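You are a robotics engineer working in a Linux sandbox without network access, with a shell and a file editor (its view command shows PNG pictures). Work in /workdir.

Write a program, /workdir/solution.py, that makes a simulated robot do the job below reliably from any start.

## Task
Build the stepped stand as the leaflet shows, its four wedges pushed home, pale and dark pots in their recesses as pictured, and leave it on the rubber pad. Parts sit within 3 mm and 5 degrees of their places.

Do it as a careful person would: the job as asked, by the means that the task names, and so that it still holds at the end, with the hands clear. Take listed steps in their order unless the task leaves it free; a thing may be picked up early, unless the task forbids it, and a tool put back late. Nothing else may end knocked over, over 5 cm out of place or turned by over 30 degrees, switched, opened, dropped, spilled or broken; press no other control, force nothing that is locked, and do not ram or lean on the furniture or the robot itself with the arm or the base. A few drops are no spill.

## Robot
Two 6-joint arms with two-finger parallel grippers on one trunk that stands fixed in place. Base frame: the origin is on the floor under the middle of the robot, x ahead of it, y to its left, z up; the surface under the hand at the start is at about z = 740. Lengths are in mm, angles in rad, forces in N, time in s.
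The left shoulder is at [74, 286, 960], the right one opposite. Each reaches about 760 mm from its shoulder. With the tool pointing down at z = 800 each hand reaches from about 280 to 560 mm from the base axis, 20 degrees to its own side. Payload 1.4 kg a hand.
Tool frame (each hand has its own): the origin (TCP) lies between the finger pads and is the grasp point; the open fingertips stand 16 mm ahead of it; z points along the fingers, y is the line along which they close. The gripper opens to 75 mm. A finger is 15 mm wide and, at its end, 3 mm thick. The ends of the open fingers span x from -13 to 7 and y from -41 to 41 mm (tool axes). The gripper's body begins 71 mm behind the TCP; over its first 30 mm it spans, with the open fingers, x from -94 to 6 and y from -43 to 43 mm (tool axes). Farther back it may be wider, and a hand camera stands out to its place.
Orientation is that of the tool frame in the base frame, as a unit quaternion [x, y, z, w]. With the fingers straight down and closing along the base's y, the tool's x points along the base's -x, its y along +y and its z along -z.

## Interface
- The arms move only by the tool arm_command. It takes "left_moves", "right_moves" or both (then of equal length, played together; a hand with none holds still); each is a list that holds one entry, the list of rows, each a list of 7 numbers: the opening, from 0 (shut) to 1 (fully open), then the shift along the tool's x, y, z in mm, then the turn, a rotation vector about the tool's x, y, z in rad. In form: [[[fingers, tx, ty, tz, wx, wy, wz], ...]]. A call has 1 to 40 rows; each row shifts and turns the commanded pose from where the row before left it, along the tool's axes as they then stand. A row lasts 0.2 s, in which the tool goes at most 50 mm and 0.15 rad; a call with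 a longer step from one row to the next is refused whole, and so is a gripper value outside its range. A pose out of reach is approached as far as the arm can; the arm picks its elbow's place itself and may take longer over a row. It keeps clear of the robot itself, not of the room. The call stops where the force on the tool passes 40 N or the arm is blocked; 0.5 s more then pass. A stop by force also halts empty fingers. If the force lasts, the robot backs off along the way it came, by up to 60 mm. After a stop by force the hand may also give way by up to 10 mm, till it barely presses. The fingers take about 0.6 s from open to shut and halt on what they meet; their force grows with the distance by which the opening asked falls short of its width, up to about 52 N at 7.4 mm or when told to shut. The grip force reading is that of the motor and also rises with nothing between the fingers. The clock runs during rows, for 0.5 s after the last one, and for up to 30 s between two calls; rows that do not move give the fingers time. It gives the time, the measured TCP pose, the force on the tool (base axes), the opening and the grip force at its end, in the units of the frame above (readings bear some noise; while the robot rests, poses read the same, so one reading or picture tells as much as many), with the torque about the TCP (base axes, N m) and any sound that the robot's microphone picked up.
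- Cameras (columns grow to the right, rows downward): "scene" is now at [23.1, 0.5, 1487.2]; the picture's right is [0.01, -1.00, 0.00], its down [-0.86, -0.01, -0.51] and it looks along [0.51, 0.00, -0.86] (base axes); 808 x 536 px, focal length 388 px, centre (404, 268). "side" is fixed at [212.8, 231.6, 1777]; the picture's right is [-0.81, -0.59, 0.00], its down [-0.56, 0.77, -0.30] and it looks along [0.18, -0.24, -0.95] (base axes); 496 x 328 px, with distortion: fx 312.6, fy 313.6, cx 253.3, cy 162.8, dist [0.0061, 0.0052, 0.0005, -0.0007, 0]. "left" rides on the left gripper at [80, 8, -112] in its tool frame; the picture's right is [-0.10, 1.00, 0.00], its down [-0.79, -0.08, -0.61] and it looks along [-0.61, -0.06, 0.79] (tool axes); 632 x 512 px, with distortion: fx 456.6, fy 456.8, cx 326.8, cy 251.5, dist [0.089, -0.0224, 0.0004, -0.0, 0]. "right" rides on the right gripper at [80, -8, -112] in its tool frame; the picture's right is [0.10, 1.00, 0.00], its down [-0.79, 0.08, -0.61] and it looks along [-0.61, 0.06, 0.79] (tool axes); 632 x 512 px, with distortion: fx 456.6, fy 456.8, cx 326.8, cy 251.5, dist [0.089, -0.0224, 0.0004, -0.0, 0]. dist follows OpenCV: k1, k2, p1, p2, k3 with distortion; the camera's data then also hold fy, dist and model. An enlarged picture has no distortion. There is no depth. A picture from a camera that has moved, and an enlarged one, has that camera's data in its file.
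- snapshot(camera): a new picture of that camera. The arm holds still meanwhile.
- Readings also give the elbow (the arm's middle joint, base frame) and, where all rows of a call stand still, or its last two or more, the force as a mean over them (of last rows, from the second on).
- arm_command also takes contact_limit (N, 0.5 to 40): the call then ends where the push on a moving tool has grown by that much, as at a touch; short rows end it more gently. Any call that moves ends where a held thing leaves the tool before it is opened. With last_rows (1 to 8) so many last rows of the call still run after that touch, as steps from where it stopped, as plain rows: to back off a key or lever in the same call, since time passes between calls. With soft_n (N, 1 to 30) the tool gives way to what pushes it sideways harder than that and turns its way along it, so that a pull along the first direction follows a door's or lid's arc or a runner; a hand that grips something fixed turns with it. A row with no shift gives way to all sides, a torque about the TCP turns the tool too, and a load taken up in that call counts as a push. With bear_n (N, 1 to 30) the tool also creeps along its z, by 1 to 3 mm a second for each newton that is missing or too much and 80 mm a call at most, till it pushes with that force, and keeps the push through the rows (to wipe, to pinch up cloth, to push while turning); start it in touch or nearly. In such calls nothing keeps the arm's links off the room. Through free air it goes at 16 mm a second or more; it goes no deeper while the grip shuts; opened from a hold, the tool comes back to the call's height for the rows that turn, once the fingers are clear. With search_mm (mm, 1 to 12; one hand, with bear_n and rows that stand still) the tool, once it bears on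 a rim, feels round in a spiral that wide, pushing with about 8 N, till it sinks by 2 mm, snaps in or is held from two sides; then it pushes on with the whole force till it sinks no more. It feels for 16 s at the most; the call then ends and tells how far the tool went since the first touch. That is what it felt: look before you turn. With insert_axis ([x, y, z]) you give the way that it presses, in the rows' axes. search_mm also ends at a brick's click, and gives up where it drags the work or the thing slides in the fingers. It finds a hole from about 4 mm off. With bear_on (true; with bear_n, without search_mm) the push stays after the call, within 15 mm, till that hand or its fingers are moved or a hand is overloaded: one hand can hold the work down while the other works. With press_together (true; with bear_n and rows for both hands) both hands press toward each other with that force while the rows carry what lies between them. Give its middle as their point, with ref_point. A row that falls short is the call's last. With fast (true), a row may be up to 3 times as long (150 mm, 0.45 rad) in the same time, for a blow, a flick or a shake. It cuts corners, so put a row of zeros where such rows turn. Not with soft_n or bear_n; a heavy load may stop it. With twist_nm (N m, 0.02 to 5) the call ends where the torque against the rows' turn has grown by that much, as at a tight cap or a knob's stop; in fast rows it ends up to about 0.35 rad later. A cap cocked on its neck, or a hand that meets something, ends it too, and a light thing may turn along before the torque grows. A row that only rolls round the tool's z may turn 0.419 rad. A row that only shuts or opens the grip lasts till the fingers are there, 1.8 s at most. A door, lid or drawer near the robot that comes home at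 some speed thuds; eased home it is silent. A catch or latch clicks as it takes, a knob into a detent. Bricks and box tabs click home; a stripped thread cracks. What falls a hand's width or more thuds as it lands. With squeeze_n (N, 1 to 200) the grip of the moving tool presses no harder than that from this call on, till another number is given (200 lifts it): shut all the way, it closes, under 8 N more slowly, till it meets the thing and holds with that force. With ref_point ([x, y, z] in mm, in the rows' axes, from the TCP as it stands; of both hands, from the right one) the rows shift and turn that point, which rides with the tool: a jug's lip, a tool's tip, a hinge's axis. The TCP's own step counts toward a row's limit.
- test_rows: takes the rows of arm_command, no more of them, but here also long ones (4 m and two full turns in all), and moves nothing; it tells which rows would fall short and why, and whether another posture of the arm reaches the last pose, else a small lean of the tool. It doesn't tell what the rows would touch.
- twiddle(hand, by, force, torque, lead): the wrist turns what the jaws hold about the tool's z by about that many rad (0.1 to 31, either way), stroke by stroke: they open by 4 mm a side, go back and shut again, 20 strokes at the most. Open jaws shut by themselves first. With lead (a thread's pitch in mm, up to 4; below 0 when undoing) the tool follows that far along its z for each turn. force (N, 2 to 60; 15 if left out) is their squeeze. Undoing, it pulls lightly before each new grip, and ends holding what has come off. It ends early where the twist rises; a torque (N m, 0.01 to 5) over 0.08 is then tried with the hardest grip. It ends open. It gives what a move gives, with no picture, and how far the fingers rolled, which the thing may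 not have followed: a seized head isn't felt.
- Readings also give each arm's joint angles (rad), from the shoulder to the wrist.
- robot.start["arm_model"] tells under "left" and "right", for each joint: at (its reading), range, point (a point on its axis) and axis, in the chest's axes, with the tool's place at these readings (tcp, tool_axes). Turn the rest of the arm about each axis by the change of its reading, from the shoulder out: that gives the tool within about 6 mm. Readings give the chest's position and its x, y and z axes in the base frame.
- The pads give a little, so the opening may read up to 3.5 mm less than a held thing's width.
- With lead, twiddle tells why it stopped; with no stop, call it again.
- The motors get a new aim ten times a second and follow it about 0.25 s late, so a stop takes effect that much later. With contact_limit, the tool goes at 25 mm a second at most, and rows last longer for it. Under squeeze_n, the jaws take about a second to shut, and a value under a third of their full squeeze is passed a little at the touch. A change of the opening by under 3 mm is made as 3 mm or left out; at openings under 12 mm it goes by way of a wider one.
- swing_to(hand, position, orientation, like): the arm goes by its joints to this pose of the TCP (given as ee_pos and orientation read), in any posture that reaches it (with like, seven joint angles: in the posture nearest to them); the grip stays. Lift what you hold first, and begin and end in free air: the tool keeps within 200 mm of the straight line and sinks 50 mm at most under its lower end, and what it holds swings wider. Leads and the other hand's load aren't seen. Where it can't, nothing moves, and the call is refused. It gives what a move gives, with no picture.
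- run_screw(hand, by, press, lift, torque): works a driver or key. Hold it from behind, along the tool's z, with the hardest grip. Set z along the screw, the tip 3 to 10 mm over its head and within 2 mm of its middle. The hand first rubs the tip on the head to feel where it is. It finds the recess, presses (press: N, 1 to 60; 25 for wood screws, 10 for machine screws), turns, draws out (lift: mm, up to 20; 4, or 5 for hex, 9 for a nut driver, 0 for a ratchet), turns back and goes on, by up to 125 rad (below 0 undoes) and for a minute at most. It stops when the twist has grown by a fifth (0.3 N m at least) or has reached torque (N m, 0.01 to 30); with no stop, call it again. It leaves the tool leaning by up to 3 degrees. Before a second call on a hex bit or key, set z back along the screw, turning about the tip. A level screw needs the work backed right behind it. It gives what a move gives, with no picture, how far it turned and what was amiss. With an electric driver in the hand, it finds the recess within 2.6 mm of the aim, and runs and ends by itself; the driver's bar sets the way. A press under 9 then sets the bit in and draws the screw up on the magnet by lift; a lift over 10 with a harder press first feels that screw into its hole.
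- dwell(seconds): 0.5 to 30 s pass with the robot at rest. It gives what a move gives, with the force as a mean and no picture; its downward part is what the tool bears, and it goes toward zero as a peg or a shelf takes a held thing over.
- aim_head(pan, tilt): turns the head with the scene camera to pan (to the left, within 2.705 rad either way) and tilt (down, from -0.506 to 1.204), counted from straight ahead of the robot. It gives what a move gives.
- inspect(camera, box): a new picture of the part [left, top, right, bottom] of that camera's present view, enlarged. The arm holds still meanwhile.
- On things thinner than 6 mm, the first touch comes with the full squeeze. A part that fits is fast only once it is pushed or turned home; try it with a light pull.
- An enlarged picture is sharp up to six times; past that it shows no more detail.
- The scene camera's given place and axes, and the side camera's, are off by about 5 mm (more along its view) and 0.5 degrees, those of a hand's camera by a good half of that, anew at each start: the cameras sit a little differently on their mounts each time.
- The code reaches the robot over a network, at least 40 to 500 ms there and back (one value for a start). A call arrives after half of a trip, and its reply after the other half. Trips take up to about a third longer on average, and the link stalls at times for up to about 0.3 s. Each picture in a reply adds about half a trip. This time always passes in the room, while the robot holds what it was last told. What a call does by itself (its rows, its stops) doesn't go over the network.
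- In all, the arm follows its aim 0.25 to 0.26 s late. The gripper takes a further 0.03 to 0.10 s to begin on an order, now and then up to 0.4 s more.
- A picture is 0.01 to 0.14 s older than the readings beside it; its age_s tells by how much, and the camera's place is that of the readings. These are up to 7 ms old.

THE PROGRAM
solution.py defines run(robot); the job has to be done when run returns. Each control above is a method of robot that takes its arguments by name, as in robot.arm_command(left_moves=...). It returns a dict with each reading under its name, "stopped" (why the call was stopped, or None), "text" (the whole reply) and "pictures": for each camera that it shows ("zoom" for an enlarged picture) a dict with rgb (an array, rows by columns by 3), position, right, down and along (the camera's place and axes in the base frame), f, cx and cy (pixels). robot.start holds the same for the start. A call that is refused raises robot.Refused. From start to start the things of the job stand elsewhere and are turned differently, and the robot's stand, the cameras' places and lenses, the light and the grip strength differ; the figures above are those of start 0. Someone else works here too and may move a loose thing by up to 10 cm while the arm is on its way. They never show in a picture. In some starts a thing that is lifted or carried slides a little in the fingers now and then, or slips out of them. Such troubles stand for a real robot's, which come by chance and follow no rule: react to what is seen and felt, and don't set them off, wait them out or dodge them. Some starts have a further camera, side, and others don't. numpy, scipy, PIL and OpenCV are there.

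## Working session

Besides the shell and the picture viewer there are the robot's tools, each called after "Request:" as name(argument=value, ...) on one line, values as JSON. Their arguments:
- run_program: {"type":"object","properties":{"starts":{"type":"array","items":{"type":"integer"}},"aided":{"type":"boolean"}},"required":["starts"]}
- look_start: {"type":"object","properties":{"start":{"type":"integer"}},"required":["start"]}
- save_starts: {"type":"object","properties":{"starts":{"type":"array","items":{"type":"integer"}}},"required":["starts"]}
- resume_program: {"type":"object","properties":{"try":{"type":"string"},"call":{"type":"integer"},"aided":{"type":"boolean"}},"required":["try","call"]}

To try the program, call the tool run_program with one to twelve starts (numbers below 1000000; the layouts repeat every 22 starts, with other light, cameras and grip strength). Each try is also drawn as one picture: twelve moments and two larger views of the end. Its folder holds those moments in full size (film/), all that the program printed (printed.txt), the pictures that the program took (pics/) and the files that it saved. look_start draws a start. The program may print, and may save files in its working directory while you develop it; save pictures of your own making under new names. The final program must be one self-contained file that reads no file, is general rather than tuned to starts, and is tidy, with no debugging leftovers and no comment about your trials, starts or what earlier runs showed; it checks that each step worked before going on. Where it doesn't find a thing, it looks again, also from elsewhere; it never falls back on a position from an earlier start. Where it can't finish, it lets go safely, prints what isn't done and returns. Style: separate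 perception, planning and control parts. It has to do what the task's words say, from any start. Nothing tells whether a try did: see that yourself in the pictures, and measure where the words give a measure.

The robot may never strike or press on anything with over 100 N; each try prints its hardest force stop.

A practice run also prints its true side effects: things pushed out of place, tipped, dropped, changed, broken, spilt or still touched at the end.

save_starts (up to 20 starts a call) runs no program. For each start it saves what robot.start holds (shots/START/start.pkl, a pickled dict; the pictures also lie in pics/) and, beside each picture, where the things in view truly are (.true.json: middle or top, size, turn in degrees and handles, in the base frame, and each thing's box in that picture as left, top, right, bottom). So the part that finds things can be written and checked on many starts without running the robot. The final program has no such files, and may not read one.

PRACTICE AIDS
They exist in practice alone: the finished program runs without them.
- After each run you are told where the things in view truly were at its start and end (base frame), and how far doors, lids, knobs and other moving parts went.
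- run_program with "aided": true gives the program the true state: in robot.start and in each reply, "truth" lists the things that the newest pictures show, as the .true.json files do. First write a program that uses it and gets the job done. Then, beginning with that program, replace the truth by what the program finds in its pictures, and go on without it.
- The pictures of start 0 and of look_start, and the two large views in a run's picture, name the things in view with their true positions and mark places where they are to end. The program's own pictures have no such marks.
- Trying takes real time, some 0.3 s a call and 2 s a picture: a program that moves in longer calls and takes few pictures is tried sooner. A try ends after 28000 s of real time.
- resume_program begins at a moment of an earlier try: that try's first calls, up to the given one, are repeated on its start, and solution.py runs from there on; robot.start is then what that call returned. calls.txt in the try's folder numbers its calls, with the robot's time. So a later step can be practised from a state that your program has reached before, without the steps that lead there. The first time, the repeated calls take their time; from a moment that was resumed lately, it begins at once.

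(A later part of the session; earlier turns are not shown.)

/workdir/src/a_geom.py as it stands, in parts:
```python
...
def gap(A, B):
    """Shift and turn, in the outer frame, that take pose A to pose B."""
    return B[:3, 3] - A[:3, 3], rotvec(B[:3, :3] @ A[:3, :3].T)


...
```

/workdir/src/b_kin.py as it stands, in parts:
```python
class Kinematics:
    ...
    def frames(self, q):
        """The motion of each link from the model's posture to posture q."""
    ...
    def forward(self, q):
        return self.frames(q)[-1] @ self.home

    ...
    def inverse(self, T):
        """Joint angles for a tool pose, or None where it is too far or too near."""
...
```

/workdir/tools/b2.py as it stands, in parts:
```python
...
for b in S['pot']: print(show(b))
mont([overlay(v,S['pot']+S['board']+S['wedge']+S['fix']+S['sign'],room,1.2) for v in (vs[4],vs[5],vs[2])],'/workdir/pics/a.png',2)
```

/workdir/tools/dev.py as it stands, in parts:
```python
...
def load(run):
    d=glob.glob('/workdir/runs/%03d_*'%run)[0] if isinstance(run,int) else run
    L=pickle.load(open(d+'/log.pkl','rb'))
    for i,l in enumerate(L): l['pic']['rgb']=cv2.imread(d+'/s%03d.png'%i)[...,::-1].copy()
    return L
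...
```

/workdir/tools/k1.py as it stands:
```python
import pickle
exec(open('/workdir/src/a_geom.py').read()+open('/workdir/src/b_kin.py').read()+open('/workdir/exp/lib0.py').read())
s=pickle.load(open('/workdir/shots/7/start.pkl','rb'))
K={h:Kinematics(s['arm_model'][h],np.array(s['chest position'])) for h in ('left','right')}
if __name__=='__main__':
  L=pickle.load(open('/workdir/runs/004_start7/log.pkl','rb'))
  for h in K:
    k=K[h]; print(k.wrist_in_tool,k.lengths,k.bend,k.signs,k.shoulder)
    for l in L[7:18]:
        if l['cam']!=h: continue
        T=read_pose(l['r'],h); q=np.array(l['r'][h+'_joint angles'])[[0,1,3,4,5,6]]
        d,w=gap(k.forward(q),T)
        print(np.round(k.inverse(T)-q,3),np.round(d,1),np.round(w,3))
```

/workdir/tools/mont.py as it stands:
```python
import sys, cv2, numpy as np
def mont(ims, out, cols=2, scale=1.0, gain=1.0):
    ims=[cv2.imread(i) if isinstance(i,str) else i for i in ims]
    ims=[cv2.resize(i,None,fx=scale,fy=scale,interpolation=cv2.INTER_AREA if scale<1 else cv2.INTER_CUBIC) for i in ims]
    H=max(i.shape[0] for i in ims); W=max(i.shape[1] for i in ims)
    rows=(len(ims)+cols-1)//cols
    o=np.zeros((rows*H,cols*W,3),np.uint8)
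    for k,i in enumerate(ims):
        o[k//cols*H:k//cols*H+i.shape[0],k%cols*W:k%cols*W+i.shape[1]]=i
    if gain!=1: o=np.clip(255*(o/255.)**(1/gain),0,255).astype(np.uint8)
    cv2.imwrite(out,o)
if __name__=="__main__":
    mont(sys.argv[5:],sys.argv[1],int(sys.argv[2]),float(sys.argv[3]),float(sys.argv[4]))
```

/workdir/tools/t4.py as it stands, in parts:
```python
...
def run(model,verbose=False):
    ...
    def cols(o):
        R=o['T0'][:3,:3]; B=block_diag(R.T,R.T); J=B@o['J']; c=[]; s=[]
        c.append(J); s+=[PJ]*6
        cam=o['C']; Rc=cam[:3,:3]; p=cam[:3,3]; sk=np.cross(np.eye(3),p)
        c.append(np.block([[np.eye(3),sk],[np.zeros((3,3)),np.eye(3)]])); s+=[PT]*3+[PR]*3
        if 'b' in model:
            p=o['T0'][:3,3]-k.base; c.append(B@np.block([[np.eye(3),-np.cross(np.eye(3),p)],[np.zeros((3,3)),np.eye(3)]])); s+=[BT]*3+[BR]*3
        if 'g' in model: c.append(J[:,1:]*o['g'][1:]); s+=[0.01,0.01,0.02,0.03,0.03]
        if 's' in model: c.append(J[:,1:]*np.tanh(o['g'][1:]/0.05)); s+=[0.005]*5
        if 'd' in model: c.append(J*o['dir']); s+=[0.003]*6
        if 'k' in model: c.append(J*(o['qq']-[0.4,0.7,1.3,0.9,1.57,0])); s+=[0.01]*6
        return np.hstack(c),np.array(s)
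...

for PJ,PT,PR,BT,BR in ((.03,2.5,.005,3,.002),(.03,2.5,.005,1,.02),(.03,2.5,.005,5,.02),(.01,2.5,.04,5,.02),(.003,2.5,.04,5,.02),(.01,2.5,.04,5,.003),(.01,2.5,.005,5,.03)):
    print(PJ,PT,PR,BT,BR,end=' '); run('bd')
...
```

Request:
run_program(starts=[7,4], aided=true)

```text
start 7: the program ran to its end; ended at 145 s after 169 calls; force stops 0; side effects: none; picture: runs/009_start7/film.png
truly, at the start (base frame, mm): rubber pad top [415.0, 0.0, 744.0], turned -90.0 degrees; stepped side board middle [399.0, -179.0, 847.0], turned 0.0 degrees; stepped side board middle [399.0, -231.0, 847.0], turned 0.0 degrees; tenoned stretcher middle [567.0, 265.0, 746.0], turned -90.0 degrees; tenoned stretcher middle [621.0, 272.0, 746.0], turned -93.0 degrees; wedge middle [570.0, -259.0, 765.0], turned 0.0 degrees; wedge middle [570.0, -293.0, 765.0], turned 0.0 degrees; wedge middle [570.0, -327.0, 765.0], turned 0.0 degrees; wedge middle [570.0, -361.0, 765.0], turned 0.0 degrees; step shelf middle [315.0, 262.0, 745.0], turned -90.0 degrees; pale little pot middle [307.0, -285.0, 768.0], turned -104.0 degrees; dark little pot middle [319.0, -389.0, 768.0], turned -15.0 degrees; step shelf middle [403.0, 262.0, 745.0], turned -90.0 degrees; dark little pot middle [389.0, -309.0, 768.0], turned -79.0 degrees; pale little pot middle [571.0, -187.0, 768.0], turned 27.0 degrees; step shelf middle [485.0, 274.0, 745.0], turned -94.0 degrees
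truly, at the end (base frame, mm): rubber pad top [415.0, 0.0, 744.0], turned -90.0 degrees; stepped side board middle [399.0, -179.0, 847.0], turned 0.0 degrees; stepped side board middle [399.0, -231.0, 847.0], turned 0.0 degrees; tenoned stretcher middle [567.0, 265.0, 746.0], turned -90.0 degrees; tenoned stretcher middle [621.0, 272.0, 746.0], turned -93.0 degrees; wedge middle [570.0, -259.0, 765.0], turned 0.0 degrees; wedge middle [570.0, -293.0, 765.0], turned 0.0 degrees; wedge middle [570.0, -327.0, 765.0], turned 0.0 degrees; wedge middle [570.0, -361.0, 765.0], turned 0.0 degrees; step shelf middle [315.0, 262.0, 745.0], turned -90.0 degrees; pale little pot middle [307.0, -285.0, 768.0], turned -104.0 degrees; dark little pot middle [319.0, -389.0, 768.0], turned -15.0 degrees; step shelf middle [403.0, 262.0, 745.0], turned -90.0 degrees; dark little pot middle [389.0, -309.0, 768.0], turned -79.0 degrees; pale little pot middle [571.0, -187.0, 768.0], turned 27.0 degrees; step shelf middle [485.0, 274.0, 745.0], turned -94.0 degrees

start 4: the program ran to its end; ended at 168 s after 169 calls; force stops 0; side effects: none; picture: runs/009_start4/film.png
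truly, at the start (base frame, mm): rubber pad top [415.0, 0.0, 744.0], turned -90.0 degrees; stepped side board middle [399.0, -179.0, 847.0], turned 0.0 degrees; stepped side board middle [399.0, -231.0, 847.0], turned 0.0 degrees; tenoned stretcher middle [576.0, 254.0, 746.0], turned -89.0 degrees; tenoned stretcher middle [626.0, 274.0, 746.0], turned -90.0 degrees; wedge middle [570.0, -259.0, 765.0], turned 0.0 degrees; wedge middle [570.0, -293.0, 765.0], turned 0.0 degrees; wedge middle [570.0, -327.0, 765.0], turned 0.0 degrees; wedge middle [570.0, -361.0, 765.0], turned 0.0 degrees; step shelf middle [313.0, 268.0, 745.0], turned -90.0 degrees; pale little pot middle [377.0, -361.0, 768.0], turned 75.0 degrees; dark little pot middle [287.0, -316.0, 768.0], turned 53.0 degrees; step shelf middle [409.0, 265.0, 745.0], turned -93.0 degrees; dark little pot middle [582.0, -157.0, 768.0], turned -27.0 degrees; pale little pot middle [710.0, -237.0, 768.0], turned -124.0 degrees; step shelf middle [498.0, 277.0, 745.0], turned -89.0 degrees
truly, at the end (base frame, mm): rubber pad top [415.0, 0.0, 744.0], turned -90.0 degrees; stepped side board middle [399.0, -179.0, 847.0], turned 0.0 degrees; stepped side board middle [399.0, -231.0, 847.0], turned 0.0 degrees; tenoned stretcher middle [576.0, 254.0, 746.0], turned -89.0 degrees; tenoned stretcher middle [626.0, 274.0, 746.0], turned -90.0 degrees; wedge middle [570.0, -259.0, 765.0], turned 0.0 degrees; wedge middle [570.0, -293.0, 765.0], turned 0.0 degrees; wedge middle [570.0, -327.0, 765.0], turned 0.0 degrees; wedge middle [570.0, -361.0, 765.0], turned 0.0 degrees; step shelf middle [313.0, 268.0, 745.0], turned -90.0 degrees; pale little pot middle [377.0, -361.0, 768.0], turned 75.0 degrees; dark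 little pot middle [287.0, -316.0, 768.0], turned 53.0 degrees; step shelf middle [409.0, 265.0, 745.0], turned -93.0 degrees; dark little pot middle [582.0, -157.0, 768.0], turned -27.0 degrees; pale little pot middle [710.0, -237.0, 768.0], turned -124.0 degrees; step shelf middle [498.0, 277.0, 745.0], turned -89.0 degrees
```

```bash
cd /workdir/tools; export OMP_NUM_THREADS=1; cat > t5.py <<'E'
from dev import *
from k1 import K
import matplotlib; matplotlib.use('Agg'); import matplotlib.pyplot as plt
fig,ax=plt.subplots(4,6,figsize=(18,10)); k=K['left']
for c,st in (('b',7),('r',4)):
    L=pickle.load(open('/workdir/runs/009_start%d/track.pkl'%st,'rb'))
    for i,l in enumerate(L):
        l['qc']=k.inverse(l['cmd']); l['qr']=k.inverse(l['read']); l['qj']=np.array(l['q'])[[0,1,3,4,5,6]]
    for p in range(4):
        B=L[p*42:(p+1)*42]; q0=B[0]['qc']
        print(st,'big',1000*(B[0]['qr']-q0),'dwell',1000*(B[1]['qr']-q0),'jr',1000*(B[1]['qj']-B[1]['qr']))
        for j in range(6):
            ax[p,j].plot([1000*(l['qc']-q0)[j] for l in B[1:34]],[1000*(l['qr']-l['qc'])[j] for l in B[1:34]],c+'.-')
            sc=(16 if j<3 else 48)
            ax[p,j].plot([np.clip((b['qc']-a['qr'])[j]*300,-sc,sc) for a,b in zip(B[33:],B[34:])],[1000*(l['qr']-l['qc'])[j] for l in B[34:]],c+'x'); ax[p,j].grid(True)
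plt.tight_layout(); plt.savefig('/workdir/pics/a.png',dpi=90)
E
python t5.py
```

```text
Traceback (most recent call last):
  File "/workdir/tools/t5.py", line 3, in <module>
    import matplotlib; matplotlib.use('Agg'); import matplotlib.pyplot as plt
    ^^^^^^^^^^^^^^^^^
ModuleNotFoundError: No module named 'matplotlib'
```

View /workdir/pics/a.png

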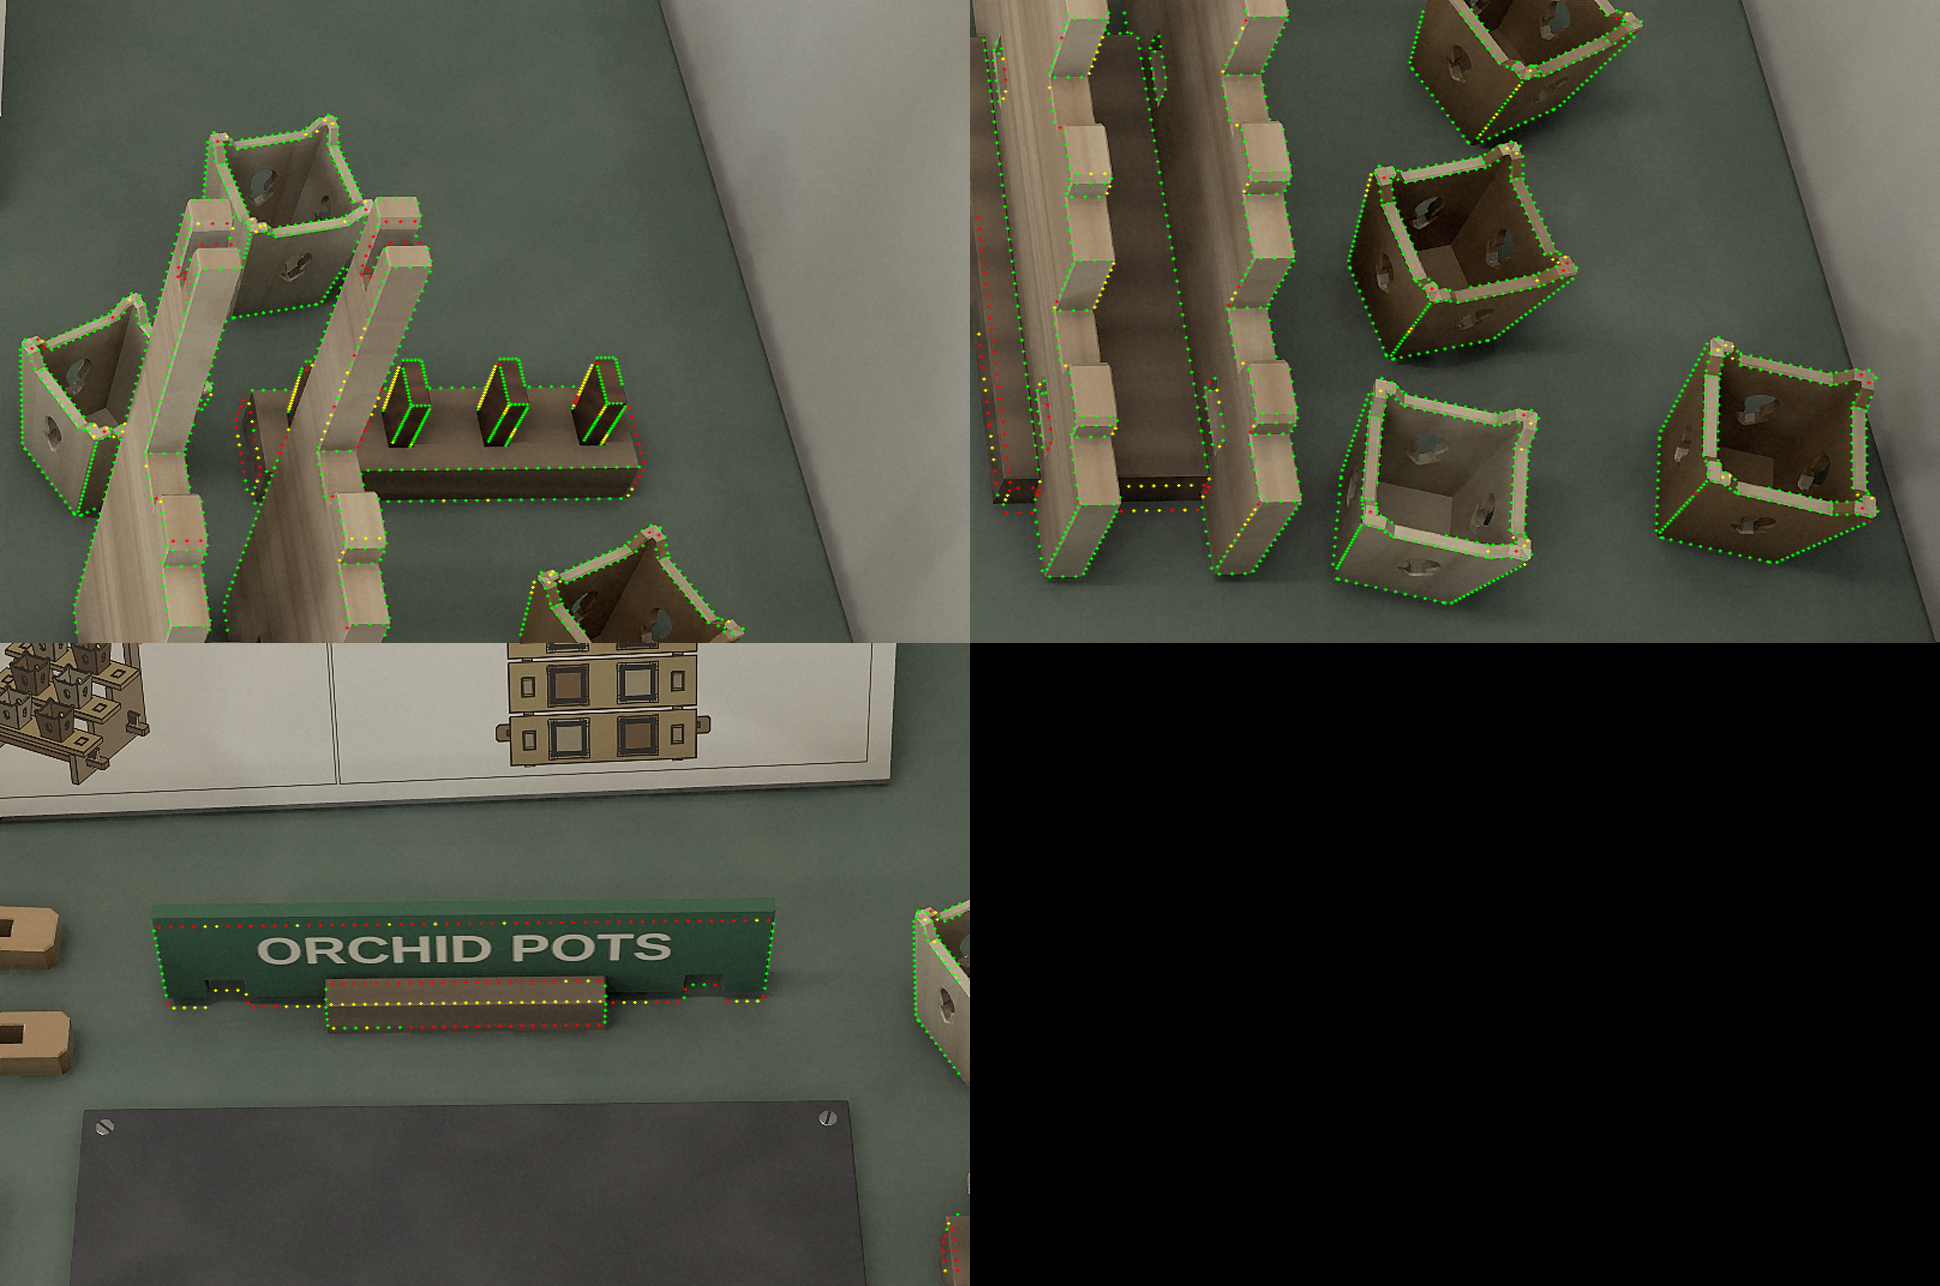

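```bash
cd /workdir/tools; export OMP_NUM_THREADS=1; cat > t5.py <<'E'
from dev import *
from k1 import K
k=K['left']; f=lambda a:' '.join('%3d'%round(x) for x in a)
for st in (7,4):
    L=pickle.load(open('/workdir/runs/009_start%d/track.pkl'%st,'rb'))
    for i,l in enumerate(L):
        l['qc']=k.inverse(l['cmd']); l['qr']=k.inverse(l['read']); l['qj']=np.array(l['q'])[[0,1,3,4,5,6]]; l['e']=1000*(l['qr']-l['qc'])
    for p in ((0,1) if st==7 else (2,)):
        B=L[p*42:(p+1)*42]; q0=B[0]['qc']
        print(st,'big',B[0]['e'],'dwell',B[1]['e'],'jr',1000*(B[1]['qj']-B[1]['qr']))
        for j in range(6):
            print(j,f([l['e'][j] for l in B[2:34]]),'|',' '.join('%d:%d'%(1000*(b['qc']-a['qr'])[j],b['e'][j]) for a,b in zip(B[33:],B[34:])))
        print('Fz',f([l['F'][2] for l in B[2:34]])); print('Fx',f([l['F'][0] for l in B[2:34]]));print('Fy',f([l['F'][1] for l in B[2:34]]))
E
python t5.py
```

```text
7 big [ -3.37 -12.65  12.06  -0.36  -7.21  -6.85] dwell [ -4.92 -11.9   10.77  -0.77  -9.26  -8.28] jr [ 1.09 -0.67 -1.18  0.04  2.63 -0.52]
0  -3  -5  -2  -3  -3   0  -2  -3  -1  -1  -1   1   1   1   1   0   4   1   1   0  -2   0   1   1   1   0  -3  -2  -3   0   0   0 | 7:0 -17:2 -6:-2 1:-1 -36:1 94:0 -52:0 9:-6
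1  -9  -7  -3  -8  -6  -6  -4  -4   0   0   0   1   2   4   6   5   5   6   1   1   3   0   2   3   0  -5  -2  -2  -3  -6  -5  -7 | 23:-9 4:5 -20:10 -12:1 -34:4 11:-11 1:-4 18:-3
2  10   8   0   5   6   4   1   1   1   4   6   5   6   0  -2  -1   2   2   5   3   4   4   2   4   6  11   4   3   5   5   2   0 | 6:2 -2:-2 -14:1 8:-3 0:1 -5:6 4:5 -10:2
3  -4  -6   2  -2  -3  -5  -2  -1   5   0  -2   0   0   5   4   1   3   4  -3   1   1  -2   2   1  -4 -11  -3   0  -3  -7  -7  -4 | -73:-1 97:0 17:0 -51:4 -13:2 145:-6 -109:2 -3:2
4  -5  -5  -4  -8  -8   0  -5  -3   1   3   0   5   4   6  -1   0   9   4   2   7   1   5   7   0  -3   0  -6  -5  -8  -1  -3  -1 | 55:-4 -47:2 -1:-1 76:-3 -61:4 21:0 -113:2 73:-4
5  -5  -5  -4 -11  -9  -2  -5  -6   0  -2  -3  -3   3  -1  -1  -2   5   1   0   2  -3  -1   5   3  -3  -1  -9  -3  -5  -2  -4   1 | 25:0 5:-7 -42:-2 80:-4 -42:0 25:-3 -77:-2 12:-8
Fz   0  -1   1   0  -1   0   0  -1   0   0   0   0   0  -2   0   0   0   0   0   1  -1   1   0  -1   0   0   0   0  -1   0   0   0
Fx  -2  -3   2   1  -1   0  -1   0  -2  -3   2   0   0   1   2   3   0   0  -1   3   0   2  -1  -1  -3   1  -1   0  -3  -1   0   0
Fy   2   2  -1  -1   1   0   0   0   0   2  -1   0   0   0  -1  -2   1   0   0  -2   0  -1   1   1   1   0   0   1   0   0   0   1
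7 big [  2.64 -15.8   14.66  -5.     4.49   3.66] dwell [  2.9  -17.32  15.71  -6.45   4.96   3.76] jr [-0.45  1.65 -2.08  1.31  1.05 -0.35]
0   1  -1   0  -2  -1  -1  -2  -1   0  -1   0   2   2   0   0   1   2   1   0   4   3   4   4   4   2  -1   0  -1  -2  -1  -2  -1 | 13:0 6:-2 -13:2 0:-1 -19:0 13:-2 22:0 0:0
1  -6  -4  -3  -5  -7  -4  -3  -6  -4  -3  -2   2   0   3   4   4   4   3   5   2   8   5   8   3   0  -3  -4  -5  -5  -8  -7  -6 | 23:-8 -30:4 21:-13 23:-14 14:0 -23:9 12:-9 0:0
2   0   1   4   0   0   1   7   4   5   8   2   5   5  -1   4   1  -3   5   1   2 -10   4  -3  -1   7   3   5   6   4  11   4   7 | 0:12 -1:4 -41:23 -37:18 19:4 5:-5 -23:11 0:1
3  -2   0  -5  -3  -6  -3  -6  -2  -6  -8  -5  -5  -5   5  -2   5   1  -5  -5  -4   9  -6   7   4  -7  -2  -4  -3  -4 -10  -2  -4 | -45:-8 56:-5 -59:-17 99:-14 53:-7 -34:6 -18:-5 -10:-2
4  -1   1   3  -5  -1  -3  -3  -3   1  -1   0   2   1  -2   1   0   1   1  -1   0   5   6   8   6   2  -5  -3  -1  -6   2  -1  -1 | 44:-4 -114:0 87:-3 64:-2 -91:2 -79:3 120:3 33:-1
5  -2  -3  -2  -4  -2  -2  -1   0   1   1   1   0  -2   3   2   1   2   4   1   3   2  -1   8   5   1  -1  -2  -4  -3  -1  -8  -5 | -24:0 10:-5 -3:0 10:-8 -62:1 15:0 99:0 -162:1
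Fz  -1   0   0   0  -1   0   0   1   0   0   0   0  -1   0   0   0   0   0  -1   0   0   0  -1   0   0   0   0   0  -1   1   1   0
Fx  -2  -5  -2   1  -1   0  -1  -2   4   2   1  -4   5   0  -3   0  -3   2   7   5  -2   2  -2  -2   4   1  -3  -4  -4  -3   1  -6
Fy   1   1   0   0   1   0   0   1  -2  -1  -1   1  -1   0   1   0   1   0  -2   0   0  -1   0   0   0   0   0   1   1   1   0   1
4 big [-1.24  9.   -4.55  1.48  3.98 -0.83] dwell [-1.33  7.7  -2.52 -1.76  4.66  2.39] jr [-0.02  1.78 -1.87  3.    0.22 -2.53]
0  -3  -2  -2  -4  -1   0  -1   0   0   1   5   2   3  -1   0   3   1   0   3   1   0   3   6   4   4   3   3  -1   0  -2   0  -1 | -1:2 -1:0 36:-1 -32:2 27:-1 -54:2 14:1 7:0
1   7   5   3   0   0  -1  -2  -3   1   6   6   7  10  11  12  13  13  13  11   8  11  13  12  13   8   8   5   3   0   1   1   0 | 0:5 7:0 -15:12 -9:11 -41:11 30:-2 -4:2 -30:5
2  -2  -4  -3   0  -1   3  -2   1  -5 -10  -7  -6  -7  -5  -4  -5  -4  -5  -3  -2  -6 -10  -2  -1  -2  -3  -4  -3   0  -4  -3   2 | -30:-6 59:-2 -35:0 0:0 -34:-5 38:-4 17:0 -18:2
3  -4  -3  -4  -5  -3  -6  -1  -5   7  10   7   3   8   9   0   4   2   3   2   2   6   5  -1  -1  -1   5  -2  -5  -8   1   1  -8 | 27:6 -3:-2 -12:1 18:-3 12:3 -70:2 -22:-2 140:-5
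4  -2   0  -1  -6   0   0  -1  -1   0   1   4   4   6  -1   3   9   3  -1   9   4   2   1   2   5   0   1   5   4   0   2  -1  -2 | -37:5 -19:7 33:-3 -46:3 211:0 -173:2 0:1 14:0
5  -3   0   2  -5  -4  -3   0   4   0  -2  -1   1   0  -4   3   1  -2  -3   5  -1  -3  -1   1   5  -1   0  -1  -1   3   0  -5  -2 | 53:0 -142:3 138:-9 -2:0 -99:4 87:-3 -85:3 49:-4
Fz   0   1   0   0   1   0   1  -1  -1   0   1  -1  -1  -1  -1   0  -1  -1  -1  -1   0   0   0   0  -1   1  -1   2   0   0   1   1
Fx   1   0   0   2   1  -3   1   1  -1  -2  -2   2   0   0   0  -1   0   0   1   3   2   3   4   0   3   0   0  -3   0   4   0   0
Fy   0   0   1  -1   0   2   0   0   0   1   3  -2   0   0   0   1   0   0  -2  -2  -2  -1  -2   0  -2   0  -1   1   0  -1   0   0
```

```bash
cd /workdir/tools; export OMP_NUM_THREADS=1; cat > t5.py <<'E'
from dev import *
from k1 import K
k=K['left']; f=lambda a:' '.join('%3d'%round(x) for x in a)
for st in (7,4):
    L=pickle.load(open('/workdir/runs/009_start%d/track.pkl'%st,'rb'))
    for i,l in enumerate(L):
        l['qc']=k.inverse(l['cmd']); l['qr']=np.array(l['q'])[[0,1,3,4,5,6]]; l['e']=1000*(l['qr']-l['qc']); l['g']=np.concatenate(gap(k.forward(l['qr']),l['read']))
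    G=np.array([l['g'] for l in L]); print('FK-read mean',G.mean(0)*[1,1,1,1e3,1e3,1e3],'sd',G.std(0)*[1,1,1,1e3,1e3,1e3])
    for p in ((0,1) if st==7 else (2,)):
        B=L[p*42:(p+1)*42]; q0=B[0]['qc']
        print(st,'big',B[0]['e'],'dwell',B[1]['e'],B[1]['read'][:3,3]-B[0]['read'][:3,3])
        for j in range(6):
            print(j,f([l['e'][j] for l in B[2:34]]),'|',' '.join('%d:%d'%(1000*(b['qc']-a['qr'])[j],b['e'][j]) for a,b in zip(B[33:],B[34:])))
E
python t5.py; python - <<'E'
import pickle
L=pickle.load(open('/workdir/runs/008_start7/log.pkl','rb'))
for l in L[:2]: print({k:(v.tolist() if hasattr(v,'tolist') else v) for k,v in l['pic'].items()}, l['r']['right_ee_pos'], l['r']['right_orientation'])
E
```

```text
FK-read mean [-0.1  -0.07  0.03  0.15  0.01  0.1 ] sd [0.29 0.25 0.28 1.02 1.15 1.11]
7 big [ -3.84 -14.58  13.59  -0.74  -6.63  -6.8 ] dwell [ -3.84 -12.58   9.59  -0.74  -6.63  -8.8 ] [0.5 0.  0.1]
0  -3  -6  -3  -3  -4  -1  -3  -5  -3  -1  -2   2   0   1   1  -1   3   0   2  -1  -3  -1   1   1   1  -1  -3  -1  -3   0   0   1 | 5:0 -17:3 -6:-1 0:0 -38:1 95:-1 -51:0 9:-6
1  -7  -7  -4  -6  -6  -6  -5  -3   0   1   1   3   3   5   5   6   6   8   3   1   3   0   2   4   0  -2  -2  -2  -2  -4  -5  -7 | 23:-9 4:4 -19:10 -11:1 -34:4 10:-10 0:-3 17:-3
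2   9   7   3   3   6   4   2   0  -1   3   6   5   5   0   0  -1   1   1   3   3   4   4   1   3   4   9   4   3   5   3   3   1 | 5:2 -1:0 -17:1 8:-3 0:0 -4:4 6:4 -10:3
3  -4  -6   0  -3  -3  -6  -3  -2   4  -1  -3  -1  -2   4   1  -1   1   4  -3   0   1  -2   2   0  -5  -9  -3  -2  -4  -7  -8  -7 | -71:-1 97:-1 19:0 -52:3 -11:1 146:-6 -109:2 -3:1
4  -4  -6  -5  -8  -7  -1  -7  -4   2   5   2   6   4   6   0   1   8   4   5   5   1   5   8   1  -3   0  -4  -3  -9   0  -4   1 | 53:-5 -46:1 -1:0 76:-4 -60:4 21:0 -112:2 73:-3
5  -6  -7  -4 -10  -7  -3  -9  -6   0  -1  -2  -3   3  -1  -2  -2   4   2   1   0  -3  -2   4   3  -3  -2  -8  -2  -6  -4  -3   0 | 26:0 6:-6 -43:-1 79:-4 -43:0 27:-4 -76:-2 13:-7
7 big [  2.45 -15.67  13.63  -5.14   4.01   3.41] dwell [  2.45 -15.67  13.63  -5.14   6.01   3.41] [ 0.2 -0.1  0.5]
0   1  -1   0  -2  -2   0  -2  -1  -1   0   0   2   2   1   1   1   1   2   0   4   4   4   3   3   3  -1   1   0  -2  -2  -2  -1 | 13:0 6:-3 -13:3 0:0 -20:0 14:-2 22:0 -1:0
1  -5  -1  -2  -4  -6  -2  -3  -5  -3  -2   0   2   0   4   4   4   5   5   5   4   7   6   8   5  -1  -1  -1  -3  -4  -6  -6  -8 | 26:-7 -32:6 20:-9 19:-12 12:-2 -21:11 10:-9 1:-1
2  -3  -3   4  -2  -4   0   8   4   4   6  -2   5   4  -3   4  -1  -4   2   0  -1  -6   3  -2  -2   8   1   1   2   4   7   3  10 | -3:10 1:1 -39:17 -30:16 21:6 3:-7 -20:10 0:0
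3   1   2  -5  -3  -4  -1  -7  -4  -7  -8  -2  -5  -4   6  -4   6   1  -2  -4  -2   6  -6   6   5  -8   0   1  -2  -4  -9  -2  -8 | -41:-6 54:-3 -61:-15 96:-12 51:-9 -32:7 -19:-4 -10:-3
4  -2  -1   2  -4  -1  -2  -5  -4   0   0  -1   1   0  -1   0   1   1   2  -1   0   4   5   6   7   1  -5  -3  -2  -6   0   0  -1 | 44:-2 -116:0 87:-3 65:-3 -90:1 -79:4 120:2 34:-3
5  -2  -2  -1  -2  -3  -2  -1   0   1   2   1   0  -1   3   2   3   3   3   2   4   1   0   6   5  -1  -1  -2  -3  -4  -1  -7  -4 | -25:0 10:-4 -4:0 9:-5 -65:2 14:0 100:-1 -161:1
FK-read mean [-0.05 -0.03  0.04  0.13 -0.13  0.01] sd [0.25 0.29 0.28 0.99 1.24 1.15]
4 big [-1.36  9.49 -4.39  1.24  4.88 -0.14] dwell [-1.36  9.49 -4.39  1.24  4.88 -0.14] [0.1 0.  0.2]
0  -3  -3  -2  -4  -1  -1  -1   0   1   1   5   3   3   0   0   4   3  -1   3   2   0   4   6   4   4   4   2  -2   0  -2  -1  -1 | -1:1 -1:1 36:-1 -33:1 28:-1 -53:0 16:1 6:0
1   7   7   3   1  -1  -1  -1  -3   1   4   6   7   9  12  13  13  13  12  10   9  11  13  11  11   8   7   5   3   1   1   3   1 | 0:5 7:0 -15:13 -11:13 -43:11 30:-2 -3:2 -30:5
2  -2  -6  -4  -3  -1   2  -2   1  -4  -7  -8  -6  -6  -6  -4  -7  -5  -3  -1  -3  -6  -9  -2   0  -2  -4  -2  -4  -3  -5  -3   0 | -28:-6 59:0 -37:0 0:-1 -33:-4 37:-4 17:0 -17:0
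3  -3  -2  -1  -2  -3  -4  -3  -5   6   7   8   1   7  10   0   6   2   1   0   2   5   6  -1  -2  -2   4  -4  -5  -7   3   2  -6 | 25:5 -2:-4 -9:1 18:-3 11:2 -69:1 -21:-2 140:-6
4  -2  -1  -2  -6   2   1  -2  -3   0   3   3   6   7   0   3   9   4   0   8   5   2   3   4   6   0   1   4   1  -1   2  -1  -2 | -36:5 -19:7 33:-2 -47:2 212:-3 -170:1 0:2 13:1
5  -4  -1   1  -6  -4  -3   0   5   0   1  -2   2   0  -1   3   0  -1  -2   4   0  -1   0   0   6   0   0  -1  -2   1   0  -6  -3 | 54:0 -141:5 136:-9 -1:-1 -98:5 86:-4 -84:2 50:-3
{'position': [232.9, -356.7, 977.9], 'right': [-0.095, 0.9954, -0.0132], 'down': [0.668, 0.0736, 0.7405], 'along': [0.7382, 0.0616, -0.6718], 'f': 456.6, 'cx': 326.8, 'cy': 251.5, 'fy': 456.8, 'dist': [0.089, -0.0224, 0.0004, -0.0, 0.0], 'model': 'radial', 'age_s': 0.039} [330.0, -348.7, 882.9] [0.001, 0.996, 0.002, 0.088]
{'position': [252.7, -383.0, 939.5], 'right': [-0.412, 0.9044, -0.1113], 'down': [0.5287, 0.3368, 0.7791], 'along': [0.7422, 0.2622, -0.6169], 'f': 456.6, 'cx': 326.8, 'cy': 251.5, 'fy': 456.8, 'dist': [0.089, -0.0224, 0.0004, -0.0, 0.0], 'model': 'radial', 'age_s': 0.028} [350.9, -348.9, 852.1] [-0.169, 0.977, -0.021, 0.131]
```

```bash
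cd /workdir/tools; export OMP_NUM_THREADS=1; python - <<'E'
s=open('t4.py').read()
s=s.replace("        if 'g' in model:","""        if 'r' in model: c.append(J*np.array([0,0,0,1,1,1])[:,None]); s+=[0.01,0.01,0.01,0.04,0.04,0.04]
        if 'l' in model:
            fr=k.frames(o['qq'])
            for j in LINKS: c.append(B@np.vstack([fr[j][:3,:3],np.zeros((3,3))])); s+=[LS]*3
        if 'g' in model:""")
s=s[:s.index("for PJ,PT")]+"""
PJ,PT,PR,BT,BR=(.03,2.5,.005,1,.004)
LS=6
for LINKS in ([0],[1],[2],[3],[4],[0,1,2,3,4]): print(LINKS,end=' '); run('bdl')
run('bdr')
BT=8; run('bd'); run('bdr')
LS=1.0; run('bdl')
BT=8; run('bd',True)
"""
open('t6.py','w').write(s)
E
python t6.py
```

```text
[0] bdl LOO rms [0.67 0.63 0.78 0.13 0.18 0.09] median [0.32 0.43 0.48 0.09 0.1  0.06]
[1] bdl LOO rms [0.68 0.63 0.86 0.12 0.18 0.09] median [0.32 0.44 0.49 0.09 0.1  0.06]
[2] bdl LOO rms [0.67 0.66 0.81 0.13 0.18 0.09] median [0.35 0.45 0.53 0.09 0.1  0.06]
[3] bdl LOO rms [0.7  0.63 0.93 0.12 0.18 0.09] median [0.32 0.43 0.5  0.08 0.1  0.06]
[4] bdl LOO rms [0.7  0.61 0.83 0.12 0.17 0.09] median [0.36 0.42 0.38 0.09 0.09 0.06]
[0, 1, 2, 3, 4] bdl LOO rms [0.71 0.65 0.61 0.12 0.17 0.09] median [0.38 0.45 0.38 0.09 0.09 0.06]
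bdr LOO rms [0.69 0.62 0.92 0.11 0.18 0.09] median [0.31 0.43 0.47 0.09 0.09 0.06]
bd LOO rms [0.63 0.59 0.78 0.13 0.18 0.09] median [0.31 0.44 0.5  0.09 0.09 0.06]
bdr LOO rms [0.64 0.59 0.83 0.12 0.18 0.09] median [0.34 0.42 0.45 0.09 0.09 0.06]
bdl LOO rms [0.63 0.59 0.63 0.12 0.17 0.09] median [0.37 0.42 0.36 0.08 0.08 0.06]
0 l off [ 0.53  0.67  0.23 -0.1   1.67 -2.03] cam [ 2.21  0.13 -3.6 ] [-0.38  0.55  0.06] base [ 1.33 -2.18 -2.02] [-0.11 -0.92 -0.01] rest [-0.07 -0.01 -0.02 -0.03 -0.01  0.01] rms [0.41 0.46 0.38 0.09 0.11 0.08]
0 r off [-0.52  1.28 -0.58  1.25 -0.85 -3.16] cam [-1.07 -4.12  3.78] [0.16 0.23 0.  ] base [2.33 1.01 2.33] [-0.12 -0.57 -0.01] rest [-0.11  0.    0.01  0.03 -0.04 -0.04] rms [0.65 0.7  0.78 0.12 0.09 0.07]
1 l off [ 0.69  1.16 -0.49  2.83  1.23 -1.91] cam [-3.24 -1.91 -1.51] [-0.06  0.5   0.14] base [10.81  1.7  -2.13] [-0.4  -0.37 -0.01] rest [-0.12  0.02  0.01  0.01 -0.05  0.  ] rms [0.45 0.64 1.12 0.12 0.28 0.11]
1 r off [-0.19  0.54 -0.08 -1.62 -0.38  0.22] cam [-3.2  -0.6  -3.18] [0.12 0.15 0.03] base [-8.32 -0.55  2.97] [-0.1  -0.39 -0.  ] rest [-0.11  0.    0.   -0.02 -0.03 -0.02] rms [0.44 0.72 0.63 0.17 0.13 0.08]
2 l off [-0.22  0.11  0.86  1.57 -0.6  -2.47] cam [ 1.39  1.68 -3.58] [-0.12  0.27  0.02] base [10.99 -2.26 -2.53] [-0.07 -0.44  0.  ] rest [-0.09 -0.   -0.05 -0.06 -0.06 -0.03] rms [0.66 0.5  0.72 0.08 0.23 0.11]
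2 r off [ 0.25  0.53 -0.26  0.11  1.23 -1.33] cam [-0.79  2.77 -1.69] [-0.28 -0.12 -0.11] base [ 1.4   2.48 -0.82] [-0.05 -0.37  0.  ] rest [-0.13 -0.03 -0.02 -0.04 -0.04 -0.06] rms [0.41 0.55 0.8  0.14 0.15 0.09]
4 l off [-0.05  1.26  0.1  -2.59 -0.19  2.21] cam [ 2.94  0.97 -8.85] [-0.07  0.2  -0.09] base [-8.42  3.25  1.76] [ 0.03 -1.17  0.  ] rest [-0.09  0.01 -0.01 -0.01 -0.01 -0.03] rms [0.44 0.4  1.07 0.16 0.2  0.1 ]
4 r off [ 0.53  1.15 -2.44 -2.55  1.04  1.69] cam [ 1.08  3.84 -4.76] [ 0.23  0.37 -0.03] base [-20.79  -3.21  -4.56] [ 0.08 -0.53  0.01] rest [-0.15  0.06  0.12 -0.11 -0.06 -0.04] rms [1.4  0.59 1.07 0.12 0.26 0.09]
7 l off [-0.33  1.05 -0.14  1.9  -1.87 -1.65] cam [-0.05 -0.6  -3.43] [-0.07  0.27  0.06] base [ 8.15  3.64 -2.98] [ 0.12 -1.07  0.01] rest [-0.08 -0.01 -0.01 -0.   -0.04 -0.04] rms [0.45 0.53 0.47 0.11 0.19 0.06]
7 r off [ 0.72  0.63  0.01 -1.8   1.43 -4.55] cam [0.08 0.   0.07] [-0.1   0.13 -0.13] base [-8.31  1.98  1.65] [-0.26 -0.74  0.01] rest [-0.11 -0.03 -0.03 -0.03 -0.06 -0.05] rms [0.4  0.62 0.77 0.13 0.07 0.09]
8 l off [ 0.66  0.58  0.06  0.08  2.28 -1.6 ] cam [-2.48  0.45  2.34] [0.22 0.38 0.04] base [ 0.6  -2.42  0.83] [-0.03 -0.29 -0.01] rest [-0.12 -0.02 -0.01 -0.01 -0.04 -0.04] rms [0.52 0.5  0.48 0.17 0.14 0.11]
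8 r off [ 0.63  0.93  0.36 -1.    1.82  4.46] cam [-2.52  0.84  2.24] [-0.22  0.34  0.08] base [-2.29 -2.38  2.47] [-0.3  -0.81  0.01] rest [-0.12 -0.02  0.01  0.01 -0.05 -0.06] rms [0.41 0.65 0.61 0.1  0.1  0.07]
bd LOO rms [0.63 0.59 0.78 0.13 0.18 0.09] median [0.31 0.44 0.5  0.09 0.09 0.06]
```

```bash
cd /workdir/tools; export OMP_NUM_THREADS=1; python - <<'E'
from dev import *
from k1 import K,s
for h in K:
    k=K[h]; print(h,k.base,k.shoulder,k.lengths,k.bend,k.wrist_in_tool); print(k.limits.T); print(k.points.T); print(k.at)
for n in (0,3,5): 
    s=pickle.load(open('/workdir/shots/%d/start.pkl'%n,'rb')); print(s['chest position'],s['left_ee_pos'],s['right_ee_pos'],list(s['pictures']))
E
cd ..; python tools/mont.py pics/a.png 2 1.3 1.5 start0/pics/000_side.png runs/007_start3/s000.png; ls runs/007_start3/film; python -c "
import cv2;print(cv2.imread('runs/007_start3/film.png').shape)"
```

```text
left [ 60.1 300.  919.1] [ 20.02 960.  ] [np.float64(264.0397129221285), np.float64(252.27251138401908), np.float64(73.98984135988914)] -0.2400147914772015 [ -44.02    0.02 -166.32]
[[-2.58 -1.54  0.03 -1.54  0.03 -2.06]
 [ 3.02  2.06  3.05  1.54  3.11  2.06]]
[[  60.1   79.2  107.2  345.9  383.3  345.4]
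 [ 300.   306.   314.9  390.7  402.7  391.1]
 [ 919.1  960.  1222.4 1192.1 1118.  1082.8]]
[-0.31  0.11  1.82  1.21  1.58 -0.31]
right [  60.1 -300.   919.1] [ 19.99 960.  ] [np.float64(264.00155302573506), np.float64(252.21209328658296), np.float64(73.97396231982091)] -0.24001318966549445 [ -43.92    0.03 -166.29]
[[-2.58 -1.54  0.03 -1.54  0.03 -2.06]
 [ 3.02  2.06  3.05  1.54  3.11  2.06]]
[[  60.1   80.    79.1  328.4  367.5  328. ]
 [-300.  -298.1 -298.2 -274.4 -270.7 -274.4]
 [ 919.1  960.  1224.  1194.1 1120.  1084.8]]
[ 0.09 -0.    1.93  1.22  1.57  0.1 ]
[0.0, -0.1, 960.1] [270.3, 44.2, 954.7] [330.0, -217.2, 991.1] ['scene', 'right', 'left', 'side']
[0.1, -0.0, 960.0] [271.9, -4.7, 974.3] [264.0, -292.1, 1015.0] ['scene', 'right', 'left', 'side']
[-0.2, 0.1, 960.0] [306.3, 377.8, 951.3] [293.1, -316.6, 1025.8] ['scene', 'right', 'left', 'side']
00_0s.png
01_0s.png
02_5s.png
03_5s.png
04_5s.png
05_5s.png
06_6s.png
07_6s.png
08_6s.png
09_6s.png
10_7s.png
11_7s.png
(1000, 1280, 3)
```

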